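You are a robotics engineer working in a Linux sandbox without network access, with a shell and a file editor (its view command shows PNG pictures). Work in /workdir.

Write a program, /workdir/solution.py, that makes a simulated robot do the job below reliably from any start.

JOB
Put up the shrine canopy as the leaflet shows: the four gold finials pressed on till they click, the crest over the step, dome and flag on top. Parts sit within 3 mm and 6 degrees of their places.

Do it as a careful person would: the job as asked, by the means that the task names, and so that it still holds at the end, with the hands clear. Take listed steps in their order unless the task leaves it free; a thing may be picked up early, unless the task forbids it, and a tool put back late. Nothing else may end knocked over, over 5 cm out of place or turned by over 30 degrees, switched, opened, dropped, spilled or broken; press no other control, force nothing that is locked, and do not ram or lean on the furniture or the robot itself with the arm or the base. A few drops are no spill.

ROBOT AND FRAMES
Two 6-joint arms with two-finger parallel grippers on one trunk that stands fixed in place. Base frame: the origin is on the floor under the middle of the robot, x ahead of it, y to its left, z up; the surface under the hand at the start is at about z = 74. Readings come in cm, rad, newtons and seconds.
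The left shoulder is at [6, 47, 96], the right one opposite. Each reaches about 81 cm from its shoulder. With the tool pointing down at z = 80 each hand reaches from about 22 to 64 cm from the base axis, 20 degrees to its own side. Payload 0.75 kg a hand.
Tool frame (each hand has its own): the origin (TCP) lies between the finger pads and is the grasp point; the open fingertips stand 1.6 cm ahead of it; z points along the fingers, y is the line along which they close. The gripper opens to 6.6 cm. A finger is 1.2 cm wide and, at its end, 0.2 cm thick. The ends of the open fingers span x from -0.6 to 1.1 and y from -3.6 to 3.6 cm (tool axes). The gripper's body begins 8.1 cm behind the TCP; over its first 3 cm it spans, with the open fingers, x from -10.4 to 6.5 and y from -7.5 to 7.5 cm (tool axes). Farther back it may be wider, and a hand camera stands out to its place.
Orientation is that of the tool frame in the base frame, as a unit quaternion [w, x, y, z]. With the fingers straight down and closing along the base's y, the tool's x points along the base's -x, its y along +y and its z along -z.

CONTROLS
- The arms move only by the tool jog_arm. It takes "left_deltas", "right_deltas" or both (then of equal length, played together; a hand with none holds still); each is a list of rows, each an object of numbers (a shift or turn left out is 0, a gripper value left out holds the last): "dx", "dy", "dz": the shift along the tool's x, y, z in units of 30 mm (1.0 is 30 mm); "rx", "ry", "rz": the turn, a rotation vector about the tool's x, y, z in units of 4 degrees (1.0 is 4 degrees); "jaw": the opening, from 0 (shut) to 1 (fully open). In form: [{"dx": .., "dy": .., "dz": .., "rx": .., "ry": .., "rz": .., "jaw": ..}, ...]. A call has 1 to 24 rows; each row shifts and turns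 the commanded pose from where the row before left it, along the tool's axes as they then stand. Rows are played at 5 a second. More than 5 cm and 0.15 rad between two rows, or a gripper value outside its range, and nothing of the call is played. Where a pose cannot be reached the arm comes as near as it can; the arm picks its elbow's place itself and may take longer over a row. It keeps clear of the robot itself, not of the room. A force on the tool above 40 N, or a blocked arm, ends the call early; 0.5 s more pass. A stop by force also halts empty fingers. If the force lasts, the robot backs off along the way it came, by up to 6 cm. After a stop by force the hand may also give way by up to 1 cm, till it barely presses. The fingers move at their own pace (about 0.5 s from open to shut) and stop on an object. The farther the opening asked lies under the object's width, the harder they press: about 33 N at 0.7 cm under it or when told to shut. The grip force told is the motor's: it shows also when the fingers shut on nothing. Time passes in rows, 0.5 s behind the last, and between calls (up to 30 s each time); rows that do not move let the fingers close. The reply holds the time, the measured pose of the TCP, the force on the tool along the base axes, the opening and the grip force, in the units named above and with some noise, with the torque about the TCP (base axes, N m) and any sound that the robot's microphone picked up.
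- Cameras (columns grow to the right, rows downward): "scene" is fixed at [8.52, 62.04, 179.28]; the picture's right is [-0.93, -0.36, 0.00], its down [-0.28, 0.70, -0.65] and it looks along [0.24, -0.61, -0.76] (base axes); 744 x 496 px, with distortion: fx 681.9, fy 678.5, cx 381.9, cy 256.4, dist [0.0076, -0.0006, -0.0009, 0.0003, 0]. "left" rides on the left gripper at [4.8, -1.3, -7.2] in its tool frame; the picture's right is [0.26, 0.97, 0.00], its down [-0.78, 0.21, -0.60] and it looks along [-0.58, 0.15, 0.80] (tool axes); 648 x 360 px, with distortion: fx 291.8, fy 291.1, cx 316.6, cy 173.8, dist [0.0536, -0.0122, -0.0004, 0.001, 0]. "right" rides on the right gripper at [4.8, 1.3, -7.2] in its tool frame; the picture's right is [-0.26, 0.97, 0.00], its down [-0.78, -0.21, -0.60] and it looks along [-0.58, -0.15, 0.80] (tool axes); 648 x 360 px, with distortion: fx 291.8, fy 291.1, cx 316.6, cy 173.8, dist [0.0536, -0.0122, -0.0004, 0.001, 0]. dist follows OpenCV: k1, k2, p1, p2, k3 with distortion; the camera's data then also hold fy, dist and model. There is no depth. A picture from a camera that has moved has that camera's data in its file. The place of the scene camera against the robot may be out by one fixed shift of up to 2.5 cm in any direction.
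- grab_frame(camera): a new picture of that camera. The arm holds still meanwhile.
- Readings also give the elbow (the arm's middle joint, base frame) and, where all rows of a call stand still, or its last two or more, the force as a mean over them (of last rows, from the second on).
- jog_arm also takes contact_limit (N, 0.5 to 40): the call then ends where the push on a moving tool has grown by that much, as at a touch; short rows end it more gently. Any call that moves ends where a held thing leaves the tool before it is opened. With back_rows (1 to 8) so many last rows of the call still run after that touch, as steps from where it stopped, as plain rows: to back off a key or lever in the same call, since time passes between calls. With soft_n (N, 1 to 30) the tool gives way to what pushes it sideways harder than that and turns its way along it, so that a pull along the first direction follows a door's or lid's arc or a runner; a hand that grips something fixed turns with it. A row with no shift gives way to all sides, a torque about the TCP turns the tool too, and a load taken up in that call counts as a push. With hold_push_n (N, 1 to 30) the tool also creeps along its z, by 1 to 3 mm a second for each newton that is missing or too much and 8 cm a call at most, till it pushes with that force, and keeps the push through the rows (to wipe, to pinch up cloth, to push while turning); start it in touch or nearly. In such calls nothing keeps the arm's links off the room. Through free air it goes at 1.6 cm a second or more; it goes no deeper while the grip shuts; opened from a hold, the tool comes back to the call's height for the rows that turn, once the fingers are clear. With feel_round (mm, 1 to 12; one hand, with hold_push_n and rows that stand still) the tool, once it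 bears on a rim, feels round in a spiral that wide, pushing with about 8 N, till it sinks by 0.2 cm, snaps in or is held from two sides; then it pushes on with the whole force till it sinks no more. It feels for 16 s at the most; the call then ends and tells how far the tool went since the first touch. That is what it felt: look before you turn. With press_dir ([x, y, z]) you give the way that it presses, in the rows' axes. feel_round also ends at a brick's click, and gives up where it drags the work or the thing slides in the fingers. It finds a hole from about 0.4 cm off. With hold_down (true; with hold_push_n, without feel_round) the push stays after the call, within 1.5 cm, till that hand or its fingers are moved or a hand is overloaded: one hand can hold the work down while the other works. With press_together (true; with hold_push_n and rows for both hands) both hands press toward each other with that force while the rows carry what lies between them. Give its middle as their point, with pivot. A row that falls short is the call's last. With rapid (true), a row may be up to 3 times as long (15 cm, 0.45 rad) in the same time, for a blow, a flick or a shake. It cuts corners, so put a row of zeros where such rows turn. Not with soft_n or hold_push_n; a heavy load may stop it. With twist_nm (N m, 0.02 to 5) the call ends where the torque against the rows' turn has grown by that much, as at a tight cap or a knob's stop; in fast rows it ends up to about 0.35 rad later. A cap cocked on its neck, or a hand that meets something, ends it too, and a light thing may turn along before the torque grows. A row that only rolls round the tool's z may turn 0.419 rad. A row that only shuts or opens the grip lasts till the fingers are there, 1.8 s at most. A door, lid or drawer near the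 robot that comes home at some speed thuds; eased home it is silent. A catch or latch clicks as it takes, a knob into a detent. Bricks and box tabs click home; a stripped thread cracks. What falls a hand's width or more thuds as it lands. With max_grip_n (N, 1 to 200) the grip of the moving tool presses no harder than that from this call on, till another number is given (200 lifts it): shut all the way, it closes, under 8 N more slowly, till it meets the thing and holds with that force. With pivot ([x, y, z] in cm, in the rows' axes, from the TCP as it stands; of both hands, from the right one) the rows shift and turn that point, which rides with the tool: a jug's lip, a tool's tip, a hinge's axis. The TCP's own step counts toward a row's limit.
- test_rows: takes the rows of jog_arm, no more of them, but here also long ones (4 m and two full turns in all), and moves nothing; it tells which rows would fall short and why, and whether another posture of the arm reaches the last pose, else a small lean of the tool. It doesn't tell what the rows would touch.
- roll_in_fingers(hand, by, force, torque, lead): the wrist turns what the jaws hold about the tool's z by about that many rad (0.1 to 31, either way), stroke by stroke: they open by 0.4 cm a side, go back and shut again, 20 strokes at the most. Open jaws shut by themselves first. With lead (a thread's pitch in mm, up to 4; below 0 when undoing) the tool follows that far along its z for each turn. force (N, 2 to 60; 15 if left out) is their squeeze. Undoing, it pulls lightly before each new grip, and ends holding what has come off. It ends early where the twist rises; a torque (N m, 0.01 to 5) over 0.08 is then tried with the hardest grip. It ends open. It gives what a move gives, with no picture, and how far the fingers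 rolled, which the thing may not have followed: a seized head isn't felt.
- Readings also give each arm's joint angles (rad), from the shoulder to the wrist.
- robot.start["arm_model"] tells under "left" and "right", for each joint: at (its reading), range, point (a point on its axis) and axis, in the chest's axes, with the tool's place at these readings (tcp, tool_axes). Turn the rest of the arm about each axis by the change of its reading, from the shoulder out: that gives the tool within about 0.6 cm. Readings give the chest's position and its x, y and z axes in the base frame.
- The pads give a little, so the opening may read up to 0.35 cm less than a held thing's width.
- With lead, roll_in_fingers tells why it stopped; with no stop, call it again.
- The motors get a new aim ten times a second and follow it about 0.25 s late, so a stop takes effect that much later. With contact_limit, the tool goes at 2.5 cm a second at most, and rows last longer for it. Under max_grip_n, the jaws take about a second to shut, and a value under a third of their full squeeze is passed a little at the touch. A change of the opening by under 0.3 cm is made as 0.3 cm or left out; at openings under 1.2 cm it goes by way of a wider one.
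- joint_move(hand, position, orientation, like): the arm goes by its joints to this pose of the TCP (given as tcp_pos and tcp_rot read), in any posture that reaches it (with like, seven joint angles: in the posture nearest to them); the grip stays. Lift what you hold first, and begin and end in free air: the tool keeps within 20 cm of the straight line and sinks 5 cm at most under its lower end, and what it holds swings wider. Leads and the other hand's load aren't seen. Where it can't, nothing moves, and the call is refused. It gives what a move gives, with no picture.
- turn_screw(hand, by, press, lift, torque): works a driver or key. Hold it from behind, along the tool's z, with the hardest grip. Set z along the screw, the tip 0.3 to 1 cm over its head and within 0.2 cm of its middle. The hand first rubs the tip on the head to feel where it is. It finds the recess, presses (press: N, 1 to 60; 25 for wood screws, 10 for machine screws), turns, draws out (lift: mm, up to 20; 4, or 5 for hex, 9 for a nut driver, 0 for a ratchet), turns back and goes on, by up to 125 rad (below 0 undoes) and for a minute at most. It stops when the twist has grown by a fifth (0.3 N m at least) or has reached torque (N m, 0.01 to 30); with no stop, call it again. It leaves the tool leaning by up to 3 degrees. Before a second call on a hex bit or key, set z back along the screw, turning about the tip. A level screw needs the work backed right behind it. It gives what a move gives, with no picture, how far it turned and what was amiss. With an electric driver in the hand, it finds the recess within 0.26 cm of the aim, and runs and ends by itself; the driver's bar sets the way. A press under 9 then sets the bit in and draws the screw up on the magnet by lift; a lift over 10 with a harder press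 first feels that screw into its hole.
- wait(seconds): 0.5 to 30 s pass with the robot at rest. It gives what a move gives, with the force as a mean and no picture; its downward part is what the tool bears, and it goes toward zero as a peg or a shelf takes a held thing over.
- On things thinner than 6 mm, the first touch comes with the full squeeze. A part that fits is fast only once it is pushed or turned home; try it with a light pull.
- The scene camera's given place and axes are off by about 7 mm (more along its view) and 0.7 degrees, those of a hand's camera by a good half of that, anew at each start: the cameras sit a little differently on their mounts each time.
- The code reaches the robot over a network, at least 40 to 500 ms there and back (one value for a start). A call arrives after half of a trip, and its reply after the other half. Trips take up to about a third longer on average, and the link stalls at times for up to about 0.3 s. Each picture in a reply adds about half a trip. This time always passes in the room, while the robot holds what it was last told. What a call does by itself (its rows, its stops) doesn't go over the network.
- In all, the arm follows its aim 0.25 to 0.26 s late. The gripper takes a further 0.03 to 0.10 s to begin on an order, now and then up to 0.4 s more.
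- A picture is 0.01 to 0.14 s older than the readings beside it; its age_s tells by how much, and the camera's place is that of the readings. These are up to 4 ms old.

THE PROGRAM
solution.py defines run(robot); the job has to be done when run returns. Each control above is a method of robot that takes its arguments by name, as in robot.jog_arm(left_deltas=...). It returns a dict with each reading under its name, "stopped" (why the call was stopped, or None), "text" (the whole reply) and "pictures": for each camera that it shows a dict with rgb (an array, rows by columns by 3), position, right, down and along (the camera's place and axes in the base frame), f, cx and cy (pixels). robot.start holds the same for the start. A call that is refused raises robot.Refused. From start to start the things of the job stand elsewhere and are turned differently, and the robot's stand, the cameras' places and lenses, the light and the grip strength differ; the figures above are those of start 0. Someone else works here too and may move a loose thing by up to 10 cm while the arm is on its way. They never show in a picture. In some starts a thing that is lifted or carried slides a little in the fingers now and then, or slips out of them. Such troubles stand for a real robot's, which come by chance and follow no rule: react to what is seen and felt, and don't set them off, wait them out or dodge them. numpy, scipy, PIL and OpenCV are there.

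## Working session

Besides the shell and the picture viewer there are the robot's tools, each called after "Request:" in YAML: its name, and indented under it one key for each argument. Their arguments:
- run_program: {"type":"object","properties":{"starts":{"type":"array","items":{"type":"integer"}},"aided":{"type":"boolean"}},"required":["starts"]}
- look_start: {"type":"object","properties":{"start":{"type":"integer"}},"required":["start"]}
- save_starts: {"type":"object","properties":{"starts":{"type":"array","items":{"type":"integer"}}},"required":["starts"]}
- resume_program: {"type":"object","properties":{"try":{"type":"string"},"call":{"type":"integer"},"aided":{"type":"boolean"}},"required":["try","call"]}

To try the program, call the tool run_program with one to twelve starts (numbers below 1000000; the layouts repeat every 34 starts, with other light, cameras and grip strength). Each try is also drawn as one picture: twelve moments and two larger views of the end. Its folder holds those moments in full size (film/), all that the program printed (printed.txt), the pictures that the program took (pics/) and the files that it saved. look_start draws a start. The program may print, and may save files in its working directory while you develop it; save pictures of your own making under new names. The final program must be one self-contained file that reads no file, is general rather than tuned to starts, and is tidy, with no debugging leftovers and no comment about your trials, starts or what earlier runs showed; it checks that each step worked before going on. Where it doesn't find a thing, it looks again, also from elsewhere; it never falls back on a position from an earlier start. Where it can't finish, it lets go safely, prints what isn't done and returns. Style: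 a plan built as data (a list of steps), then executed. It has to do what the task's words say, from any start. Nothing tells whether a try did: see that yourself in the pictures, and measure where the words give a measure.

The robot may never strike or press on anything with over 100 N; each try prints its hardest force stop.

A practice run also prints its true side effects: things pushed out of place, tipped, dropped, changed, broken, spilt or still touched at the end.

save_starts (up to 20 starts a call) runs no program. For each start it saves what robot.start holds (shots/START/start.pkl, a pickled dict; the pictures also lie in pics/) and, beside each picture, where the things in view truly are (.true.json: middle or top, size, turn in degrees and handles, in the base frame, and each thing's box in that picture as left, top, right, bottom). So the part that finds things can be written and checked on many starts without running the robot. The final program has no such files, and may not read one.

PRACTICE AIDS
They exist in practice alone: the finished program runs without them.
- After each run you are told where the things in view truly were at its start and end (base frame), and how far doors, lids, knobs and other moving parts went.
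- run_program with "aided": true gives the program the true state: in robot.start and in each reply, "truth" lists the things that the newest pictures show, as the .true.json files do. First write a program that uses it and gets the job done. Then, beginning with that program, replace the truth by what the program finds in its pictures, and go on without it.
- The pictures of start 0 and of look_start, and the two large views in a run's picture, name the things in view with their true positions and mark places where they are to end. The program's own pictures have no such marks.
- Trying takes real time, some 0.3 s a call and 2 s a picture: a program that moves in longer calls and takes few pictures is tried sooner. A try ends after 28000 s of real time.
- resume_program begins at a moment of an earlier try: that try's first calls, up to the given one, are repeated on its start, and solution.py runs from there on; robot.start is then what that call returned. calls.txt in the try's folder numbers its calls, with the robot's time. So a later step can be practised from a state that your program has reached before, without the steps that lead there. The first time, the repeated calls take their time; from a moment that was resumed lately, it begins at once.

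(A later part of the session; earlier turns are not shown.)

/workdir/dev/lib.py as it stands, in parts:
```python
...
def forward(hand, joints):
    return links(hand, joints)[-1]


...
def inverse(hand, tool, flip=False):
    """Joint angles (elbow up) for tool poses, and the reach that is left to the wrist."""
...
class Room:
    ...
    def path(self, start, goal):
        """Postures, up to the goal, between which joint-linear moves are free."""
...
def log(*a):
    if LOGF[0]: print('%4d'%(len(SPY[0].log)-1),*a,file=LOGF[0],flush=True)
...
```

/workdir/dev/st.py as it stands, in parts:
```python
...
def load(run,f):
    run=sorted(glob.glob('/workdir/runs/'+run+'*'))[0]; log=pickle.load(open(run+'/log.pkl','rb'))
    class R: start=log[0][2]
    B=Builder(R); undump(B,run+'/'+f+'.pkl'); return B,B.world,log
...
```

Request:
run_program:
  starts: [100,101,102,103,104,105,106,107,108,109,110,111]

```text
start 100: the program ran to its end; ended at 1707 s after 1196 calls; force stops 0; side effects: none; picture: runs/035_start100/film.png
truly, at the start (base frame, cm): canopy plinth middle [55.6, -11.7, 75.4], turned -98.0 degrees; pillar middle [55.4, 25.0, 82.4], turned -82.0 degrees; pillar middle [56.1, 19.5, 82.4], turned -82.0 degrees; pillar middle [56.9, 13.9, 82.4], turned -82.0 degrees; pillar middle [57.7, 8.4, 82.4], turned -82.0 degrees; back screen middle [63.5, 17.7, 80.7], turned -82.0 degrees; side railing middle [48.3, 21.6, 77.2], turned -82.0 degrees; side railing middle [49.9, 9.7, 77.2], turned -82.0 degrees; canopy roof middle [53.7, -45.7, 77.7], turned -95.0 degrees; dome middle [37.0, -8.0, 77.1], turned 162.0 degrees; saffron flag middle [56.0, -26.3, 74.4], turned -105.0 degrees; crest middle [38.7, -51.1, 77.6], turned -95.0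 degrees; gold finial middle [41.0, 23.0, 77.7], turned -82.0 degrees; gold finial middle [41.8, 17.5, 77.7], turned -82.0 degrees; gold finial middle [42.6, 11.9, 77.7], turned -82.0 degrees; gold finial middle [43.3, 6.4, 77.7], turned -82.0 degrees
truly, at the end (base frame, cm): canopy plinth middle [39.1, -9.3, 75.4], turned -89.0 degrees; pillar middle [45.9, -16.6, 83.2], turned -138.0 degrees; pillar middle [45.8, -1.8, 83.2], turned -120.0 degrees; pillar middle [34.1, -16.7, 83.2], turned -74.0 degrees; pillar middle [34.0, -1.9, 83.2], turned -106.0 degrees; back screen middle [45.9, -9.3, 81.5], turned -89.0 degrees; side railing middle [40.1, -16.7, 78.0], turned -179.0 degrees; side railing middle [39.9, -1.9, 78.0], turned 2.0 degrees; canopy roof middle [39.9, -9.3, 90.7], turned -90.0 degrees; dome middle [39.9, -9.2, 94.3], turned 159.0 degrees; saffron flag middle [39.9, -10.5, 99.4], turned -89.0 degrees; crest middle [33.2, -9.2, 91.6], turned -90.0 degrees; gold finial middle [34.1, -16.7, 91.7], turned -90.0 degrees; gold finial middle [45.9, -16.6, 91.7], turned -135.0 degrees; gold finial middle [34.0, -1.9, 91.7], turned -91.0 degrees; gold finial middle [45.8, -1.8, 91.7], turned -45.0 degrees
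flag: the flag does not go in
The shrine canopy is up.

start 101: the program ran to its end; ended at 1169 s after 988 calls; force stops 0; side effects: none; picture: runs/035_start101/film.png
truly, at the start (base frame, cm): canopy plinth middle [51.1, -0.6, 75.4], turned -84.0 degrees; pillar middle [52.0, 33.8, 82.4], turned -93.0 degrees; pillar middle [51.8, 28.2, 82.4], turned -93.0 degrees; pillar middle [51.5, 22.6, 82.4], turned -93.0 degrees; pillar middle [51.2, 17.0, 82.4], turned -93.0 degrees; back screen middle [58.6, 25.0, 80.7], turned -93.0 degrees; side railing middle [44.4, 31.7, 77.2], turned -93.0 degrees; side railing middle [43.8, 19.8, 77.2], turned -93.0 degrees; canopy roof middle [52.0, -31.5, 77.7], turned -90.0 degrees; dome middle [33.7, -11.2, 76.5], turned 158.0 degrees; saffron flag middle [36.7, -53.9, 74.4], turned 30.0 degrees; crest middle [37.5, -38.1, 77.6], turned -90.0 degrees; gold finial middle [37.6, 34.5, 77.7], turned -93.0 degrees; gold finial middle [37.3, 28.9, 77.7], turned -93.0 degrees; gold finial middle [37.0, 23.3, 77.7], turned -93.0 degrees; gold finial middle [36.7, 17.7, 77.7], turned -93.0 degrees
truly, at the end (base frame, cm): canopy plinth middle [35.6, 0.3, 75.4], turned -90.0 degrees; pillar middle [42.3, -7.2, 83.2], turned -149.0 degrees; pillar middle [30.5, -7.2, 83.2], turned -120.0 degrees; pillar middle [30.5, 7.6, 83.2], turned -120.0 degrees; back screen middle [42.4, 0.2, 81.5], turned -90.0 degrees; side railing middle [36.5, -7.1, 78.0], turned 0.0 degrees; side railing middle [36.5, 7.7, 78.0], turned 180.0 degrees; canopy roof middle [36.3, 0.2, 90.7], turned -90.0 degrees; dome middle [36.4, 0.2, 94.3], turned 86.0 degrees; saffron flag middle [36.5, -1.2, 99.4], turned -88.0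 degrees; crest middle [29.5, 0.1, 91.6], turned -89.0 degrees; gold finial middle [42.3, -7.2, 91.7], turned -14.0 degrees; gold finial middle [42.3, 7.7, 91.7], turned -105.0 degrees; gold finial middle [30.5, 7.6, 91.7], turned -119.0 degrees; gold finial middle [30.5, -7.2, 91.7], turned -75.0 degrees; roof board middle [46.9, -31.5, 75.0], turned -90.0 degrees
The shrine canopy is up.

start 102: the program ran to its end; ended at 1292 s after 922 calls; force stops 0; side effects: none; picture: runs/035_start102/film.png
truly, at the start (base frame, cm): canopy plinth middle [39.4, -24.2, 75.4], turned -95.0 degrees; pillar middle [44.7, 16.5, 82.4], turned -77.0 degrees; pillar middle [45.9, 11.1, 82.4], turned -77.0 degrees; pillar middle [47.2, 5.6, 82.4], turned -77.0 degrees; pillar middle [48.5, 0.2, 82.4], turned -77.0 degrees; back screen middle [53.4, 9.9, 80.7], turned -77.0 degrees; side railing middle [37.9, 12.5, 77.2], turned -77.0 degrees; side railing middle [40.6, 0.8, 77.2], turned -77.0 degrees; canopy roof middle [49.4, -51.6, 77.7], turned -94.0 degrees; dome middle [58.7, -28.1, 77.1], turned -80.0 degrees; saffron flag middle [24.1, -63.6, 74.4], turned 11.0 degrees; crest middle [34.6, -57.3, 77.6], turned -94.0 degrees; gold finial middle [30.5, 13.2, 77.7], turned -77.0 degrees; gold finial middle [31.8, 7.8, 77.7], turned -77.0 degrees; gold finial middle [33.1, 2.3, 77.7], turned -77.0 degrees; gold finial middle [34.3, -3.1, 77.7], turned -77.0 degrees
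truly, at the end (base frame, cm): canopy plinth middle [32.9, -19.0, 75.4], turned -91.0 degrees; pillar middle [28.0, -11.5, 83.2], turned -91.0 degrees; pillar middle [27.8, -26.3, 83.2], turned 136.0 degrees; pillar middle [39.6, -26.6, 83.2], turned -61.0 degrees; back screen middle [39.7, -19.2, 81.5], turned -91.0 degrees; side railing middle [33.8, -26.4, 78.0], turned 179.0 degrees; canopy roof middle [33.8, -19.0, 90.7], turned -91.0 degrees; dome middle [33.8, -19.0, 94.3], turned -65.0 degrees; saffron flag middle [33.9, -20.4, 99.4], turned -89.0 degrees; crest middle [27.0, -18.8, 91.6], turned -91.0 degrees; gold finial middle [28.0, -11.5, 91.7], turned -105.0 degrees; gold finial middle [39.6, -26.6, 91.7], turned -107.0 degrees; gold finial middle [27.8, -26.4, 91.7], turned -167.0 degrees; roof board middle [44.4, -51.3, 75.0], turned -94.0 degrees
roof: the plinth is not where it was
flag: the flag is not where it was
The shrine canopy is up.

start 103: the program ran to its end; ended at 1387 s after 957 calls; force stops 0; side effects: none; picture: runs/035_start103/film.png
truly, at the start (base frame, cm): canopy plinth middle [55.8, -10.7, 75.4], turned -65.0 degrees; pillar middle [55.9, 31.0, 82.4], turned -89.0 degrees; pillar middle [56.0, 25.4, 82.4], turned -89.0 degrees; pillar middle [56.1, 19.8, 82.4], turned -89.0 degrees; pillar middle [56.2, 14.2, 82.4], turned -89.0 degrees; back screen middle [63.1, 22.7, 80.7], turned -89.0 degrees; side railing middle [48.5, 28.5, 77.2], turned -89.0 degrees; side railing middle [48.6, 16.5, 77.2], turned -89.0 degrees; canopy roof middle [58.9, -38.8, 77.7], turned -84.0 degrees; dome middle [43.7, -32.3, 77.9], turned -84.0 degrees; saffron flag middle [33.1, -31.3, 74.5], turned -99.0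 degrees; crest middle [45.2, -46.8, 77.6], turned -84.0 degrees; gold finial middle [41.4, 30.8, 77.7], turned -89.0 degrees; gold finial middle [41.5, 25.2, 77.7], turned -89.0 degrees; gold finial middle [41.6, 19.6, 77.7], turned -89.0 degrees; gold finial middle [41.7, 14.0, 77.7], turned -89.0 degrees
truly, at the end (base frame, cm): canopy plinth middle [41.3, -1.3, 75.4], turned -92.0 degrees; pillar middle [48.4, 5.8, 83.2], turned -108.0 degrees; pillar middle [36.0, -8.5, 83.2], turned -120.0 degrees; pillar middle [36.5, 6.3, 83.2], turned -122.0 degrees; pillar middle [47.7, -9.0, 83.2], turned -138.0 degrees; back screen middle [48.0, -1.6, 81.5], turned -93.0 degrees; side railing middle [41.9, -8.7, 78.0], turned -2.0 degrees; side railing middle [42.5, 6.0, 78.0], turned 178.0 degrees; canopy roof middle [42.1, -1.3, 90.7], turned -92.0 degrees; dome middle [42.2, -1.3, 94.3], turned -71.0 degrees; saffron flag middle [42.2, -2.7, 99.4], turned -92.0 degrees; crest middle [35.3, -1.0, 91.6], turned -93.0 degrees; gold finial middle [47.7, -9.0, 91.7], turned 42.0 degrees; gold finial middle [36.5, 6.3, 91.7], turned -107.0 degrees; gold finial middle [48.4, 5.7, 91.7], turned -78.0 degrees; gold finial middle [36.0, -8.5, 91.7], turned -47.0 degrees
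draw the plinth within reach: the plinth is not where it was
flag: stopped (right hand): the held thing left the tool; the commanded pose is now the measured one
The shrine canopy is up.

start 104: the program ran to its end; ended at 708 s after 571 calls; force stops 1, the hardest at 40 N; side effects: makhar roof is still touched; picture: runs/035_start104/film.png
truly, at the start (base frame, cm): canopy plinth middle [50.5, -2.8, 75.4], turned -93.0 degrees; pillar middle [56.8, 34.5, 82.4], turned -93.0 degrees; pillar middle [56.5, 28.9, 82.4], turned -93.0 degrees; pillar middle [56.3, 23.3, 82.4], turned -93.0 degrees; pillar middle [56.1, 17.7, 82.4], turned -93.0 degrees; back screen middle [63.4, 25.8, 80.7], turned -93.0 degrees; side railing middle [49.2, 32.4, 77.2], turned -93.0 degrees; side railing middle [48.7, 20.4, 77.2], turned -93.0 degrees; canopy roof middle [58.4, -33.2, 77.7], turned -98.0 degrees; dome middle [31.9, -24.7, 76.5], turned -171.0 degrees; saffron flag middle [34.3, -11.2, 74.4], turned -55.0 degrees; crest middle [43.1, -37.6, 77.6], turned -98.0 degrees; gold finial middle [42.3, 35.1, 77.7], turned -93.0 degrees; gold finial middle [42.1, 29.5, 77.7], turned -93.0 degrees; gold finial middle [41.8, 23.9, 77.7], turned -93.0 degrees; gold finial middle [41.6, 18.3, 77.7], turned -93.0 degrees
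truly, at the end (base frame, cm): canopy plinth middle [41.3, 0.5, 75.4], turned -90.0 degrees; pillar middle [48.1, 7.9, 83.2], turned -119.0 degrees; pillar middle [35.8, -6.2, 83.3], turned -137.0 degrees; pillar middle [36.4, 7.9, 83.2], turned -120.0 degrees; pillar middle [48.6, -6.5, 83.3], turned -130.0 degrees; back screen middle [48.1, 0.6, 81.5], turned -90.0 degrees; side railing middle [42.2, -6.9, 78.0], turned 0.0 degrees; side railing middle [42.3, 7.9, 78.0], turned -180.0 degrees; canopy roof middle [43.3, -3.5, 93.8], turned -96.0 degrees; dome middle [31.9, -24.7, 76.5], turned -171.0 degrees; saffron flag middle [43.4, -58.3, 74.4], turned -104.0 degrees; gold finial middle [42.3, 35.1, 77.7], turned -93.0 degrees; gold finial middle [42.1, 29.5, 77.7], turned -93.0 degrees; roof board middle [53.5, -32.4, 75.0], turned -98.0 degrees; pillar board middle [52.4, 26.3, 75.3], turned -93.0 degrees; shrine canopy leaflet middle [82.2, -1.8, 87.3], turned -92.0 degrees
roof: the right arm cannot follow a straight line there
roof: there is no spot to lay the roof on
roof: there is no spot to lay the roof on
roof: there is no spot to lay the roof on
roof: there is no spot to lay the roof on
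roof: there is no spot to lay the roof on
roof: there is no spot to lay the roof on
roof: there is no spot to lay the roof on
Not done: roof, back right finial, press the back right finial home, front right finial, press the front right finial home, back left finial, press the back left finial home, front left finial, press the front left finial home, crest, dome, flag, look the shrine over

start 105: the program ran to its end; ended at 1410 s after 992 calls; force stops 0; side effects: none; picture: runs/035_start105/film.png
truly, at the start (base frame, cm): canopy plinth middle [56.3, -21.6, 75.4], turned -80.0 degrees; pillar middle [55.8, 17.8, 82.4], turned -87.0 degrees; pillar middle [56.0, 12.3, 82.4], turned -87.0 degrees; pillar middle [56.3, 6.7, 82.4], turned -87.0 degrees; pillar middle [56.6, 1.1, 82.4], turned -87.0 degrees; back screen middle [63.2, 9.8, 80.7], turned -87.0 degrees; side railing middle [48.4, 15.1, 77.2], turned -87.0 degrees; side railing middle [49.0, 3.1, 77.2], turned -87.0 degrees; canopy roof middle [57.5, -49.1, 77.7], turned -90.0 degrees; dome middle [35.0, -44.7, 77.1], turned -135.0 degrees; saffron flag middle [39.7, -12.7, 74.4], turned 99.0 degrees; crest middle [43.1, -55.7, 77.6], turned -90.0 degrees; gold finial middle [41.3, 17.1, 77.7], turned -87.0 degrees; gold finial middle [41.6, 11.5, 77.7], turned -87.0 degrees; gold finial middle [41.9, 5.9, 77.7], turned -87.0 degrees; gold finial middle [42.1, 0.3, 77.7], turned -87.0 degrees
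truly, at the end (base frame, cm): canopy plinth middle [40.2, -14.9, 75.4], turned -91.0 degrees; pillar middle [35.1, -22.3, 83.2], turned 57.0 degrees; pillar middle [47.1, -7.6, 83.2], turned -150.0 degrees; pillar middle [35.2, -7.5, 83.2], turned -108.0 degrees; back screen middle [46.9, -15.0, 81.5], turned -91.0 degrees; side railing middle [41.0, -22.3, 78.0], turned 179.0 degrees; side railing middle [41.2, -7.5, 78.0], turned 179.0 degrees; canopy roof middle [41.0, -15.0, 90.7], turned -91.0 degrees; dome middle [41.0, -15.1, 94.3], turned -111.0 degrees; saffron flag middle [40.9, -16.5, 99.4], turned -91.0 degrees; crest middle [34.2, -15.0, 91.6], turned -91.0 degrees; gold finial middle [47.1, -7.6, 91.7], turned 13.0 degrees; gold finial middle [35.1, -22.3, 91.7], turned 44.0 degrees; gold finial middle [46.8, -22.5, 91.7], turned -76.0 degrees; gold finial middle [35.2, -7.5, 91.7], turned -76.0 degrees; roof board middle [52.4, -49.1, 75.0], turned -90.0 degrees
The shrine canopy is up.

start 106: the program ran to its end; ended at 1179 s after 973 calls; force stops 0; side effects: none; picture: runs/035_start106/film.png
truly, at the start (base frame, cm): canopy plinth middle [55.7, -0.9, 75.4], turned -102.0 degrees; pillar middle [54.2, 36.3, 82.4], turned -77.0 degrees; pillar middle [55.4, 30.8, 82.4], turned -77.0 degrees; pillar middle [56.6, 25.4, 82.4], turned -77.0 degrees; pillar middle [57.8, 19.9, 82.4], turned -77.0 degrees; back screen middle [62.8, 29.6, 80.7], turned -77.0 degrees; side railing middle [47.4, 32.3, 77.2], turned -77.0 degrees; side railing middle [50.0, 20.6, 77.2], turned -77.0 degrees; canopy roof middle [55.9, -33.6, 77.7], turned -95.0 degrees; dome middle [38.8, -7.0, 77.1], turned -20.0 degrees; saffron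 flag middle [71.5, -16.0, 74.4], turned 82.0 degrees; crest middle [41.0, -39.0, 77.6], turned -95.0 degrees; gold finial middle [40.0, 33.2, 77.7], turned -77.0 degrees; gold finial middle [41.2, 27.7, 77.7], turned -77.0 degrees; gold finial middle [42.5, 22.2, 77.7], turned -77.0 degrees; gold finial middle [43.7, 16.8, 77.7], turned -77.0 degrees
truly, at the end (base frame, cm): canopy plinth middle [40.1, 0.4, 75.4], turned -90.0 degrees; pillar middle [46.9, 7.7, 83.2], turned -118.0 degrees; pillar middle [35.0, -7.0, 83.2], turned -134.0 degrees; pillar middle [35.1, 7.8, 83.2], turned -106.0 degrees; pillar middle [46.8, -7.0, 83.2], turned -165.0 degrees; back screen middle [46.9, 0.4, 81.5], turned -90.0 degrees; side railing middle [41.0, -7.0, 78.0], turned 0.0 degrees; side railing middle [41.1, 7.8, 78.0], turned 180.0 degrees; canopy roof middle [40.9, 0.4, 90.7], turned -90.0 degrees; dome middle [41.0, 0.4, 94.3], turned -26.0 degrees; saffron flag middle [40.9, -0.9, 99.4], turned -95.0 degrees; crest middle [34.1, 0.4, 91.6], turned -90.0 degrees; gold finial middle [46.8, -7.0, 91.7], turned 75.0 degrees; gold finial middle [35.0, -7.0, 91.7], turned 15.0 degrees; gold finial middle [35.1, 7.8, 91.7], turned -90.0 degrees; gold finial middle [47.0, 7.8, 91.7], turned -75.0 degrees
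The shrine canopy is up.

start 107: the program ran to its end; ended at 1584 s after 1155 calls; force stops 0; side effects: none; picture: runs/035_start107/film.png
truly, at the start (base frame, cm): canopy plinth middle [46.1, -14.8, 75.4], turned -76.0 degrees; pillar middle [47.5, 23.7, 82.4], turned -88.0 degrees; pillar middle [47.7, 18.1, 82.4], turned -88.0 degrees; pillar middle [47.9, 12.5, 82.4], turned -88.0 degrees; pillar middle [48.1, 6.9, 82.4], turned -88.0 degrees; back screen middle [54.8, 15.6, 80.7], turned -88.0 degrees; side railing middle [40.1, 21.1, 77.2], turned -88.0 degrees; side railing middle [40.5, 9.1, 77.2], turned -88.0 degrees; canopy roof middle [49.2, -43.6, 77.7], turned -84.0 degrees; dome middle [28.8, -15.7, 77.1], turned 20.0 degrees; saffron flag middle [28.2, -49.0, 74.4], turned 50.0 degrees; crest middle [35.5, -51.8, 77.6], turned -84.0 degrees; gold finial middle [33.0, 23.2, 77.7], turned -88.0 degrees; gold finial middle [33.2, 17.6, 77.7], turned -88.0 degrees; gold finial middle [33.4, 12.0, 77.7], turned -88.0 degrees; gold finial middle [33.6, 6.4, 77.7], turned -88.0 degrees
truly, at the end (base frame, cm): canopy plinth middle [32.1, -9.3, 75.4], turned -91.0 degrees; pillar middle [27.0, -16.5, 83.2], turned 148.0 degrees; pillar middle [38.9, -16.7, 83.2], turned 132.0 degrees; back screen middle [38.9, -9.3, 81.5], turned -91.0 degrees; side railing middle [33.2, -1.9, 78.0], turned -1.0 degrees; side railing middle [32.9, -16.7, 78.0], turned 178.0 degrees; canopy roof middle [33.1, -9.2, 90.7], turned -91.0 degrees; dome middle [33.1, -9.1, 94.3], turned 34.0 degrees; saffron flag middle [33.1, -10.5, 99.5], turned -91.0 degrees; crest middle [26.3, -9.0, 91.6], turned -91.0 degrees; gold finial middle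 [27.0, -16.5, 91.7], turned -121.0 degrees; gold finial middle [39.1, -2.0, 91.7], turned -61.0 degrees; gold finial middle [38.9, -16.7, 91.7], turned -90.0 degrees; roof board middle [44.2, -44.2, 75.0], turned -84.0 degrees
back screen: the screen does not go in
left railing: the railing does not sit in its place
The shrine canopy is up.

start 108: the program ran to its end; ended at 1211 s after 971 calls; force stops 0; side effects: none; picture: runs/035_start108/film.png
truly, at the start (base frame, cm): canopy plinth middle [51.2, 2.8, 75.4], turned -90.0 degrees; pillar middle [51.4, 38.6, 82.4], turned -92.0 degrees; pillar middle [51.2, 33.0, 82.4], turned -92.0 degrees; pillar middle [51.0, 27.4, 82.4], turned -92.0 degrees; pillar middle [50.8, 21.8, 82.4], turned -92.0 degrees; back screen middle [58.1, 29.9, 80.7], turned -92.0 degrees; side railing middle [43.8, 36.5, 77.2], turned -92.0 degrees; side railing middle [43.4, 24.5, 77.2], turned -92.0 degrees; canopy roof middle [53.1, -26.5, 77.7], turned -90.0 degrees; dome middle [41.2, -6.3, 76.5], turned -100.0 degrees; saffron flag middle [32.3, 12.2, 74.4], turned 55.0 degrees; crest middle [38.7, -33.3, 77.6], turned -90.0 degrees; gold finial middle [36.9, 39.1, 77.7], turned -92.0 degrees; gold finial middle [36.7, 33.6, 77.7], turned -92.0 degrees; gold finial middle [36.5, 28.0, 77.7], turned -92.0 degrees; gold finial middle [36.3, 22.4, 77.7], turned -92.0 degrees
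truly, at the end (base frame, cm): canopy plinth middle [36.1, 0.2, 75.4], turned -89.0 degrees; pillar middle [31.2, -7.4, 83.2], turned -150.0 degrees; pillar middle [30.9, 7.4, 83.2], turned -134.0 degrees; pillar middle [43.0, -7.2, 83.2], turned -148.0 degrees; back screen middle [42.9, 0.3, 81.5], turned -89.0 degrees; side railing middle [37.1, -7.2, 78.0], turned 2.0 degrees; side railing middle [36.9, 7.6, 78.0], turned -179.0 degrees; canopy roof middle [36.9, 0.1, 90.7], turned -89.0 degrees; dome middle [37.0, 0.0, 94.3], turned 108.0 degrees; saffron flag middle [37.0, -1.3, 99.5], turned -90.0 degrees; crest middle [30.1, -0.1, 91.6], turned -89.0 degrees; gold finial middle [43.0, -7.2, 91.7], turned -13.0 degrees; gold finial middle [42.7, 7.7, 91.7], turned -119.0 degrees; gold finial middle [30.9, 7.4, 91.7], turned -119.0 degrees; gold finial middle [31.2, -7.4, 91.7], turned -163.0 degrees; pillar board middle [47.1, 30.4, 75.3], turned -92.0 degrees
The shrine canopy is up.

start 109: the program ran to its end; ended at 1689 s after 1153 calls; force stops 0; side effects: none; picture: runs/035_start109/film.png
truly, at the start (base frame, cm): canopy plinth middle [54.5, -20.3, 75.4], turned -91.0 degrees; pillar middle [56.6, 12.9, 82.4], turned -89.0 degrees; pillar middle [56.7, 7.3, 82.4], turned -89.0 degrees; pillar middle [56.8, 1.7, 82.4], turned -89.0 degrees; pillar middle [56.9, -3.9, 82.4], turned -89.0 degrees; back screen middle [63.8, 4.6, 80.7], turned -89.0 degrees; side railing middle [49.2, 10.3, 77.2], turned -89.0 degrees; side railing middle [49.4, -1.7, 77.2], turned -89.0 degrees; canopy roof middle [57.7, -52.9, 77.7], turned -85.0 degrees; dome middle [39.8, -24.3, 77.1], turned 150.0 degrees; saffron flag middle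 [36.9, -61.8, 74.4], turned -40.0 degrees; crest middle [43.9, -60.9, 77.6], turned -85.0 degrees; gold finial middle [42.1, 12.6, 77.7], turned -89.0 degrees; gold finial middle [42.2, 7.0, 77.7], turned -89.0 degrees; gold finial middle [42.3, 1.4, 77.7], turned -89.0 degrees; gold finial middle [42.5, -4.2, 77.7], turned -89.0 degrees
truly, at the end (base frame, cm): canopy plinth middle [40.2, -20.0, 75.4], turned -93.0 degrees; pillar middle [35.6, -12.3, 83.2], turned -125.0 degrees; pillar middle [34.8, -27.1, 83.2], turned -79.0 degrees; pillar middle [46.5, -27.7, 83.2], turned -78.0 degrees; back screen middle [47.0, -20.4, 81.5], turned -93.0 degrees; side railing middle [41.5, -12.7, 78.0], turned 177.0 degrees; side railing middle [40.8, -27.5, 78.0], turned 177.0 degrees; canopy roof middle [41.1, -20.0, 90.7], turned -93.0 degrees; dome middle [41.1, -20.1, 94.3], turned 155.0 degrees; saffron flag middle [41.0, -21.5, 99.4], turned -91.0 degrees; crest middle [34.3, -19.6, 91.6], turned -93.0 degrees; gold finial middle [35.6, -12.3, 91.7], turned -19.0 degrees; gold finial middle [47.4, -13.0, 91.7], turned -108.0 degrees; gold finial middle [34.8, -27.1, 91.7], turned -110.0 degrees; gold finial middle [46.5, -27.7, 91.7], turned -109.0 degrees; roof board middle [52.7, -53.4, 75.0], turned -85.0 degrees
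flag: the flag has shifted in the fingers
flag: the flag is out of reach
The shrine canopy is up.

start 110: the program ran to its end; ended at 1475 s after 1082 calls; force stops 0; side effects: none; picture: runs/035_start110/film.png
truly, at the start (base frame, cm): canopy plinth middle [56.0, -8.6, 75.4], turned -88.0 degrees; pillar middle [56.6, 26.7, 82.4], turned -96.0 degrees; pillar middle [56.1, 21.1, 82.4], turned -96.0 degrees; pillar middle [55.5, 15.6, 82.4], turned -96.0 degrees; pillar middle [54.9, 10.0, 82.4], turned -96.0 degrees; back screen middle [62.7, 17.7, 80.7], turned -96.0 degrees; side railing middle [48.9, 25.1, 77.2], turned -96.0 degrees; side railing middle [47.7, 13.1, 77.2], turned -96.0 degrees; canopy roof middle [55.8, -37.9, 77.7], turned -93.0 degrees; dome middle [35.7, -7.8, 77.1], turned -102.0 degrees; saffron flag middle [39.6, -19.6, 74.4], turned 109.0 degrees; crest middle [41.1, -43.9, 77.6], turned -93.0 degrees; gold finial middle [42.2, 28.2, 77.7], turned -96.0 degrees; gold finial middle [41.6, 22.6, 77.7], turned -96.0 degrees; gold finial middle [41.1, 17.0, 77.7], turned -96.0 degrees; gold finial middle [40.5, 11.4, 77.7], turned -96.0 degrees
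truly, at the end (base frame, cm): canopy plinth middle [39.5, -4.8, 75.4], turned -91.0 degrees; pillar middle [34.4, -12.1, 83.2], turned -135.0 degrees; pillar middle [34.7, 2.7, 83.2], turned -122.0 degrees; pillar middle [46.1, -12.3, 83.2], turned -149.0 degrees; back screen middle [46.3, -5.0, 81.5], turned -91.0 degrees; side railing middle [40.3, -12.2, 78.0], turned 178.0 degrees; canopy roof middle [40.4, -4.8, 90.7], turned -91.0 degrees; dome middle [40.4, -4.8, 94.3], turned -142.0 degrees; saffron flag middle [40.3, -6.3, 99.4], turned -93.0 degrees; crest middle [33.6, -4.7, 91.6], turned -92.0 degrees; gold finial middle [46.1, -12.3, 91.7], turned 29.0 degrees; gold finial middle [46.5, 2.5, 91.7], turned -106.0 degrees; gold finial middle [34.4, -12.1, 91.7], turned -45.0 degrees; roof board middle [50.8, -37.7, 75.0], turned -93.0 degrees
dome: stopped (right hand): the held thing left the tool; the commanded pose is now the measured one
The shrine canopy is up.

start 111: the program ran to its end; ended at 1407 s after 1141 calls; force stops 0; side effects: none; picture: runs/035_start111/film.png
truly, at the start (base frame, cm): canopy plinth middle [48.9, -11.8, 75.4], turned -99.0 degrees; pillar middle [52.2, 28.6, 82.4], turned -87.0 degrees; pillar middle [52.4, 23.0, 82.4], turned -87.0 degrees; pillar middle [52.7, 17.4, 82.4], turned -87.0 degrees; pillar middle [53.0, 11.8, 82.4], turned -87.0 degrees; back screen middle [59.6, 20.6, 80.7], turned -87.0 degrees; side railing middle [44.8, 25.8, 77.2], turned -87.0 degrees; side railing middle [45.4, 13.8, 77.2], turned -87.0 degrees; canopy roof middle [53.9, -39.1, 77.7], turned -97.0 degrees; dome middle [32.1, -17.4, 77.1], turned -125.0 degrees; saffron flag middle [34.6, -4.1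, 74.4], turned 10.0 degrees; crest middle [38.6, -43.8, 77.6], turned -97.0 degrees; gold finial middle [37.7, 27.8, 77.7], turned -87.0 degrees; gold finial middle [38.0, 22.2, 77.7], turned -87.0 degrees; gold finial middle [38.3, 16.6, 77.7], turned -87.0 degrees; gold finial middle [38.5, 11.1, 77.7], turned -87.0 degrees
truly, at the end (base frame, cm): canopy plinth middle [36.9, -4.1, 75.4], turned -92.0 degrees; pillar middle [31.7, -11.4, 83.2], turned -134.0 degrees; pillar middle [43.4, -11.8, 83.2], turned -167.0 degrees; back screen middle [43.6, -4.3, 81.5], turned -91.0 degrees; side railing middle [37.6, -11.6, 78.0], turned 178.0 degrees; canopy roof middle [37.7, -4.2, 90.7], turned -92.0 degrees; dome middle [37.7, -4.2, 94.3], turned 141.0 degrees; saffron flag middle [37.6, -5.6, 99.4], turned -93.0 degrees; crest middle [30.9, -4.0, 91.6], turned -92.0 degrees; gold finial middle [43.4, -11.7, 91.7], turned 58.0 degrees; gold finial middle [31.7, -11.4, 91.7], turned -2.0 degrees; gold finial middle [43.8, 3.0, 91.7], turned -120.0 degrees; gold finial middle [32.0, 3.4, 91.7], turned -106.0 degrees; roof board middle [48.9, -38.5, 75.0], turned -97.0 degrees
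The shrine canopy is up.
```

```bash
cd /workdir && python3 dev/sum.py 035; awk '/== roof/{f=1} f' runs/035_start104/log.txt | cut -c1-260 | head -60
```

```text
## 035_start100 1196 END t 1706.9 cpu 243 bad,flagyaw unaided
   1110 the flag does not go in | new seat run @ flag
## 035_start101 988 END t 1168.9 cpu 212 bad,flagyaw unaided
## 035_start102 922 END t 1292.2 cpu 224 bad,flagyaw unaided
    522 the plinth is not where it was | new seat run enter measure _ins insist @ roof
    848 the flag is not where it was | fetch take new pick reach_for @ flag
## 035_start103 957 END t 1386.5 cpu 247 bad,flagyaw unaided
     78 the plinth is not where it was | draw_plinth new draw reach_for _ins insist @ draw the plinth within reach
    835 TEXT joint_move heard: thud | stopped (right hand): the held thing left the tool; the commanded pose is now the measured one @ flag
    835 stopped (right hand): the held thing left the tool; the commanded pose is now the measured one | fetch new hand_over travel swing swing swing call @ flag
## 035_start104 571 END t 708.1 cpu 150 bad,flagyaw unaided
    566 the right arm cannot follow a straight line there | new seat run lower glide new glide @ roof
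    568 there is no spot to lay the roof on | fetch lay_aside new set_down @ roof
    571 TEXT joint_move stopped (right hand): the force on the tool passed its limit at 40 N (the readings are from after the stop); the commanded pose is now the measured o @ roof
## 035_start105 992 END t 1409.6 cpu 204 bad,flagyaw unaided
## 035_start106 973 END t 1178.9 cpu 229 bad,flagyaw unaided
## 035_start107 1155 END t 1583.4 cpu 256 bad,flagyaw unaided
    304 the screen does not go in | new seat run @ back screen
    499 the railing does not sit in its place | new seat @ left railing
## 035_start108 971 END t 1210.5 cpu 223 bad,flagyaw unaided
## 035_start109 1153 END t 1688.7 cpu 294 bad,flagyaw unaided
   1080 the flag has shifted in the fingers | new seat run approach @ flag
   1090 the flag is out of reach | fetch new hand_over reach_for @ flag
## 035_start110 1082 END t 1474.5 cpu 306 bad,flagyaw unaided
    862 TEXT joint_move heard: thud | stopped (right hand): the held thing left the tool; the commanded pose is now the measured one @ dome
    862 stopped (right hand): the held thing left the tool; the commanded pose is now the measured one | new seat run approach travel swing call @ dome
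## 035_start111 1141 END t 1406.5 cpu 237 bad,flagyaw unaided
 529 == roof t 653.3 cpu 144
 529 roof right 64 15.0 [ 0.16 -0.16  3.47]
 537       close 5.0 True [-0.01  0.01  0.17] [-12.9, -3.5, 2.6]
 538       close 2.0 True [-0.02  0.02  0.02] [-13.4, -3.9, 3.3]
 542       close 0 True [ 0.16  0.03 -0.03] [-7.5, -1.9, 2.7]
 554    tip [-0.12  0.01  2.49] rot [-0.35 -0.73 -0.08] [-9.1, -11.5, -5.1] 138/168 128/141 0/0 124/171 []
 557    tip [ 0.03 -0.27  0.4 ] rot [-0.58 -0.73  0.2 ] [17.1, 23.2, 1.3] 138/167 157/157 0/0 58/77 []
 563    tip [-0.24  0.31 -0.5 ] rot [ 2.94  2.13 -0.72] [3.0, 4.3, 4.6] 146/171 135/139 0/0 42/50 []
 566    tip [-0.23  0.24 -0.83] rot [ 3.88  3.78 -0.8 ] [-17.4, -21.5, -5.5] 148/176 144/149 1/2 46/56 []
 566 !! TROUBLE the right arm cannot follow a straight line there | fit bring new seat run lower glide new glide
 568    hand_over right roof False 148/176 144/149
 568    set_down right
 568 !! TROUBLE there is no spot to lay the roof on | fit bring fetch lay_aside new set_down
 568    hand_over right roof False 148/176 144/149
 568    set_down right
 568 !! TROUBLE there is no spot to lay the roof on | fit bring fetch lay_aside new set_down
 568    hand_over right roof False 148/176 144/149
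 568    set_down right
 568 !! TROUBLE there is no spot to lay the roof on | fit bring fetch lay_aside new set_down
 568    hand_over right roof False 148/176 144/149
 568    set_down right
 568 !! TROUBLE there is no spot to lay the roof on | fit bring fetch lay_aside new set_down
 568    hand_over right roof False 148/176 144/149
 568    set_down right
 568 !! TROUBLE there is no spot to lay the roof on | fit bring fetch lay_aside new set_down
 568    hand_over right roof False 148/176 144/149
 568    set_down right
 568 !! TROUBLE there is no spot to lay the roof on | fit bring fetch lay_aside new set_down
 568    hand_over right roof False 148/176 144/149
 568    set_down right
 568 !! TROUBLE there is no spot to lay the roof on | fit bring fetch lay_aside new set_down
 570    set_down right
 570    set_down right
 571 TEXT joint_move stopped (right hand): the force on the tool passed its limit at 40 N (the readings are from after the stop); the commanded pose is now the measured one
 571 END t 708.1 cpu 150
```

View /workdir/runs/035_start104/film.png

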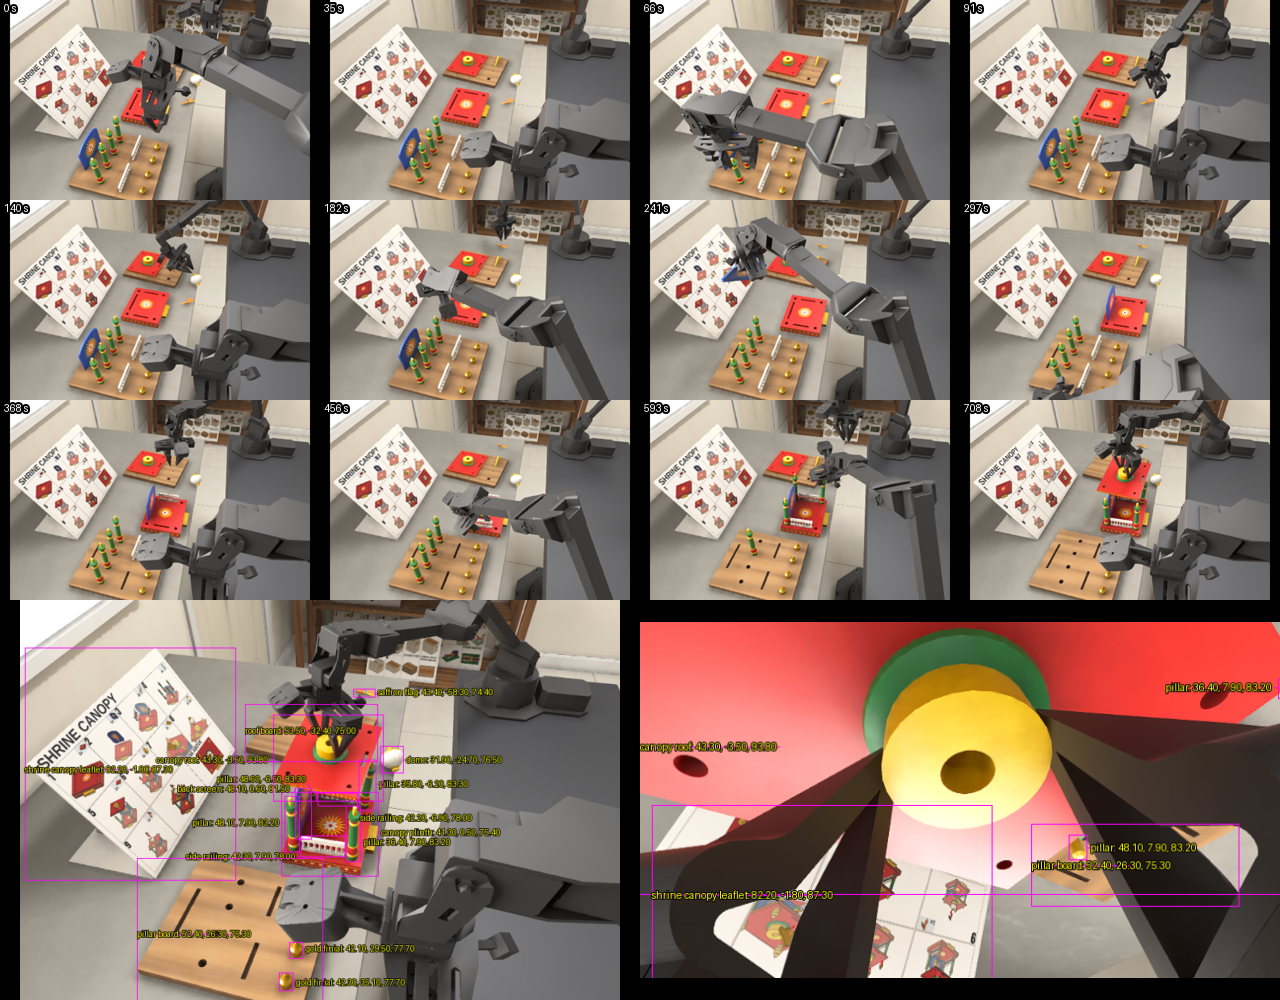

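```bash
cd /workdir && cat dev/st.py; cat > tmp/a1.py <<'E'
import sys; sys.path.insert(0,'/workdir/dev')
from st import *
P=pickle.load(open('/workdir/runs/035_start104/log.pkl','rb'))
for k in range(529,572):
    n,a,r=P[k]
    if 'clock' in r:
        j=np.delete(r['right_joint angles'],2); print(k,n,j,'reach %.2f'%inverse('right',forward('right',j))[1],r['right_tcp_pos'],r['right_contact_force'],r['right_finger_gap'])
E
python3 tmp/a1.py
```

```text
"""load(run, file) -> a Builder in the state of a dump"""
import sys; sys.path.insert(0,'/workdir/dev')
from off import *
import lib
def load(run,f):
    run=sorted(glob.glob('/workdir/runs/'+run+'*'))[0]; log=pickle.load(open(run+'/log.pkl','rb'))
    class R: start=log[0][2]
    B=Builder(R); undump(B,run+'/'+f+'.pkl'); return B,B.world,log
def truth_at(log,call,name):
    for n,k,rep in log[call::-1]:
        T=[t for t in rep.get('truth') or [] if name in t['name']]
        if T: return [(t['centre'],t['tilt'],t['yaw']) for t in T]
530 joint_move [-0.01 -0.53  2.    0.04  1.66  0.02] reach 22.90 [26.1, -46.36, 108.13] [4.4, -0.4, 0.8] 2.23
531 joint_move [-0.01 -0.53  2.    0.04  1.66  0.02] reach 22.90 [26.09, -46.37, 108.13] [4.6, -0.5, 0.1] 2.23
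532 joint_move [-0.01 -0.53  2.    0.04  1.66  0.02] reach 22.90 [26.1, -46.4, 108.14] [4.2, 0.1, 1.1] 2.23
533 wait [-0.01 -0.53  2.    0.04  1.66  0.02] reach 22.90 [26.1, -46.4, 108.14] [4.3, -0.8, 1.3] 2.23
534 jog_arm [-0.01 -0.53  2.    0.03  1.66  0.02] reach 22.90 [26.07, -46.47, 108.14] [2.3, -0.8, -1.0] 6.6
535 joint_move [ 0.19  0.57  1.49  0.18  0.83 -0.49] reach 12.32 [57.09, -34.25, 84.72] [-14.2, -2.6, 1.5] 6.6
536 wait [ 0.2   0.57  1.49  0.18  0.83 -0.49] reach 12.26 [57.2, -34.18, 84.72] [-12.9, -3.5, 2.6] 6.6
538 jog_arm [ 0.2   0.64  1.47  0.19  0.78 -0.5 ] reach 11.90 [57.84, -33.75, 81.7] [-13.4, -3.9, 3.3] 6.6
540 jog_arm [ 0.21  0.69  1.46  0.19  0.75 -0.5 ] reach 11.72 [58.04, -33.42, 79.74] [-14.0, -4.1, 3.1] 6.6
541 jog_arm [ 0.21  0.7   1.45  0.19  0.75 -0.5 ] reach 11.47 [58.39, -33.36, 79.75] [-14.9, -4.5, 3.1] 6.6
542 jog_arm [ 0.21  0.7   1.45  0.19  0.75 -0.5 ] reach 11.47 [58.41, -33.35, 79.76] [-7.5, -1.9, 2.7] 6.6
543 jog_arm [ 0.21  0.7   1.45  0.19  0.75 -0.5 ] reach 11.43 [58.44, -33.34, 79.76] [-8.8, -1.5, 3.1] 5.12
544 jog_arm [ 0.21  0.67  1.43  0.18  0.81 -0.49] reach 11.22 [58.18, -33.39, 81.28] [-2.1, -0.3, -11.0] 5.12
545 jog_arm [ 0.21  0.63  1.43  0.17  0.87 -0.48] reach 11.14 [57.69, -33.51, 83.33] [-0.1, -1.2, -10.3] 5.12
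547 joint_move [ 0.2   0.48  1.15  0.14  1.31 -0.42] reach 6.76 [57.45, -33.46, 98.75] [-0.9, -0.3, -9.2] 5.12
548 joint_move [0.93 0.73 0.77 0.   1.38 0.18] reach 2.46 [41.77, 0.58, 97.43] [-15.7, -20.8, -10.0] 5.12
549 wait [ 0.93  0.73  0.76 -0.01  1.39  0.18] reach 2.36 [41.85, 0.6, 97.43] [-12.3, -17.1, -7.9] 5.12
551 joint_move [ 0.93  0.73  0.75 -0.01  1.39  0.18] reach 2.34 [41.84, 0.64, 97.44] [-10.1, -13.1, -5.8] 5.12
552 wait [ 0.93  0.73  0.75 -0.01  1.39  0.18] reach 2.34 [41.85, 0.65, 97.43] [-9.1, -11.5, -5.1] 5.12
555 jog_arm [ 0.93  0.72  0.85 -0.    1.31  0.18] reach 3.24 [41.62, 0.49, 95.33] [17.1, 23.2, 1.3] 5.12
558 jog_arm [0.93 0.73 0.82 0.   1.33 0.18] reach 2.96 [41.84, 0.51, 95.27] [-13.3, -17.4, -6.8] 5.12
559 jog_arm [0.93 0.75 0.81 0.   1.34 0.18] reach 2.80 [41.88, 0.57, 95.09] [-16.3, -19.8, -7.0] 5.12
560 jog_arm [0.93 0.75 0.8  0.   1.35 0.18] reach 2.75 [41.91, 0.61, 95.03] [-14.8, -19.9, -6.4] 5.12
561 jog_arm [0.93 0.76 0.81 0.   1.33 0.18] reach 2.81 [42.0, 0.72, 94.43] [3.0, 4.3, 4.6] 5.12
564 jog_arm [0.92 0.83 0.69 0.02 1.45 0.16] reach 1.81 [41.86, 0.64, 94.07] [-17.4, -21.5, -5.5] 5.08
567 jog_arm [0.92 0.84 0.6  0.02 1.53 0.16] reach 1.24 [41.82, 0.52, 95.77] [-17.9, -23.3, -8.6] 5.08
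568 jog_arm [0.92 0.87 0.46 0.02 1.65 0.16] reach 0.52 [41.62, 0.22, 98.03] [-17.8, -21.8, -9.7] 5.08
569 joint_move [0.92 0.88 0.45 0.02 1.65 0.16] reach 0.50 [41.65, 0.25, 98.06] [-13.7, -16.7, -7.0] 5.08
570 wait [0.92 0.88 0.45 0.02 1.65 0.16] reach 0.50 [41.66, 0.25, 98.06] [-11.0, -14.9, -6.7] 5.08
571 joint_move [0.86 0.85 0.58 0.03 1.65 0.14] reach 1.14 [43.1, -3.29, 95.68] [-16.4, -17.1, -7.7] 5.12
```

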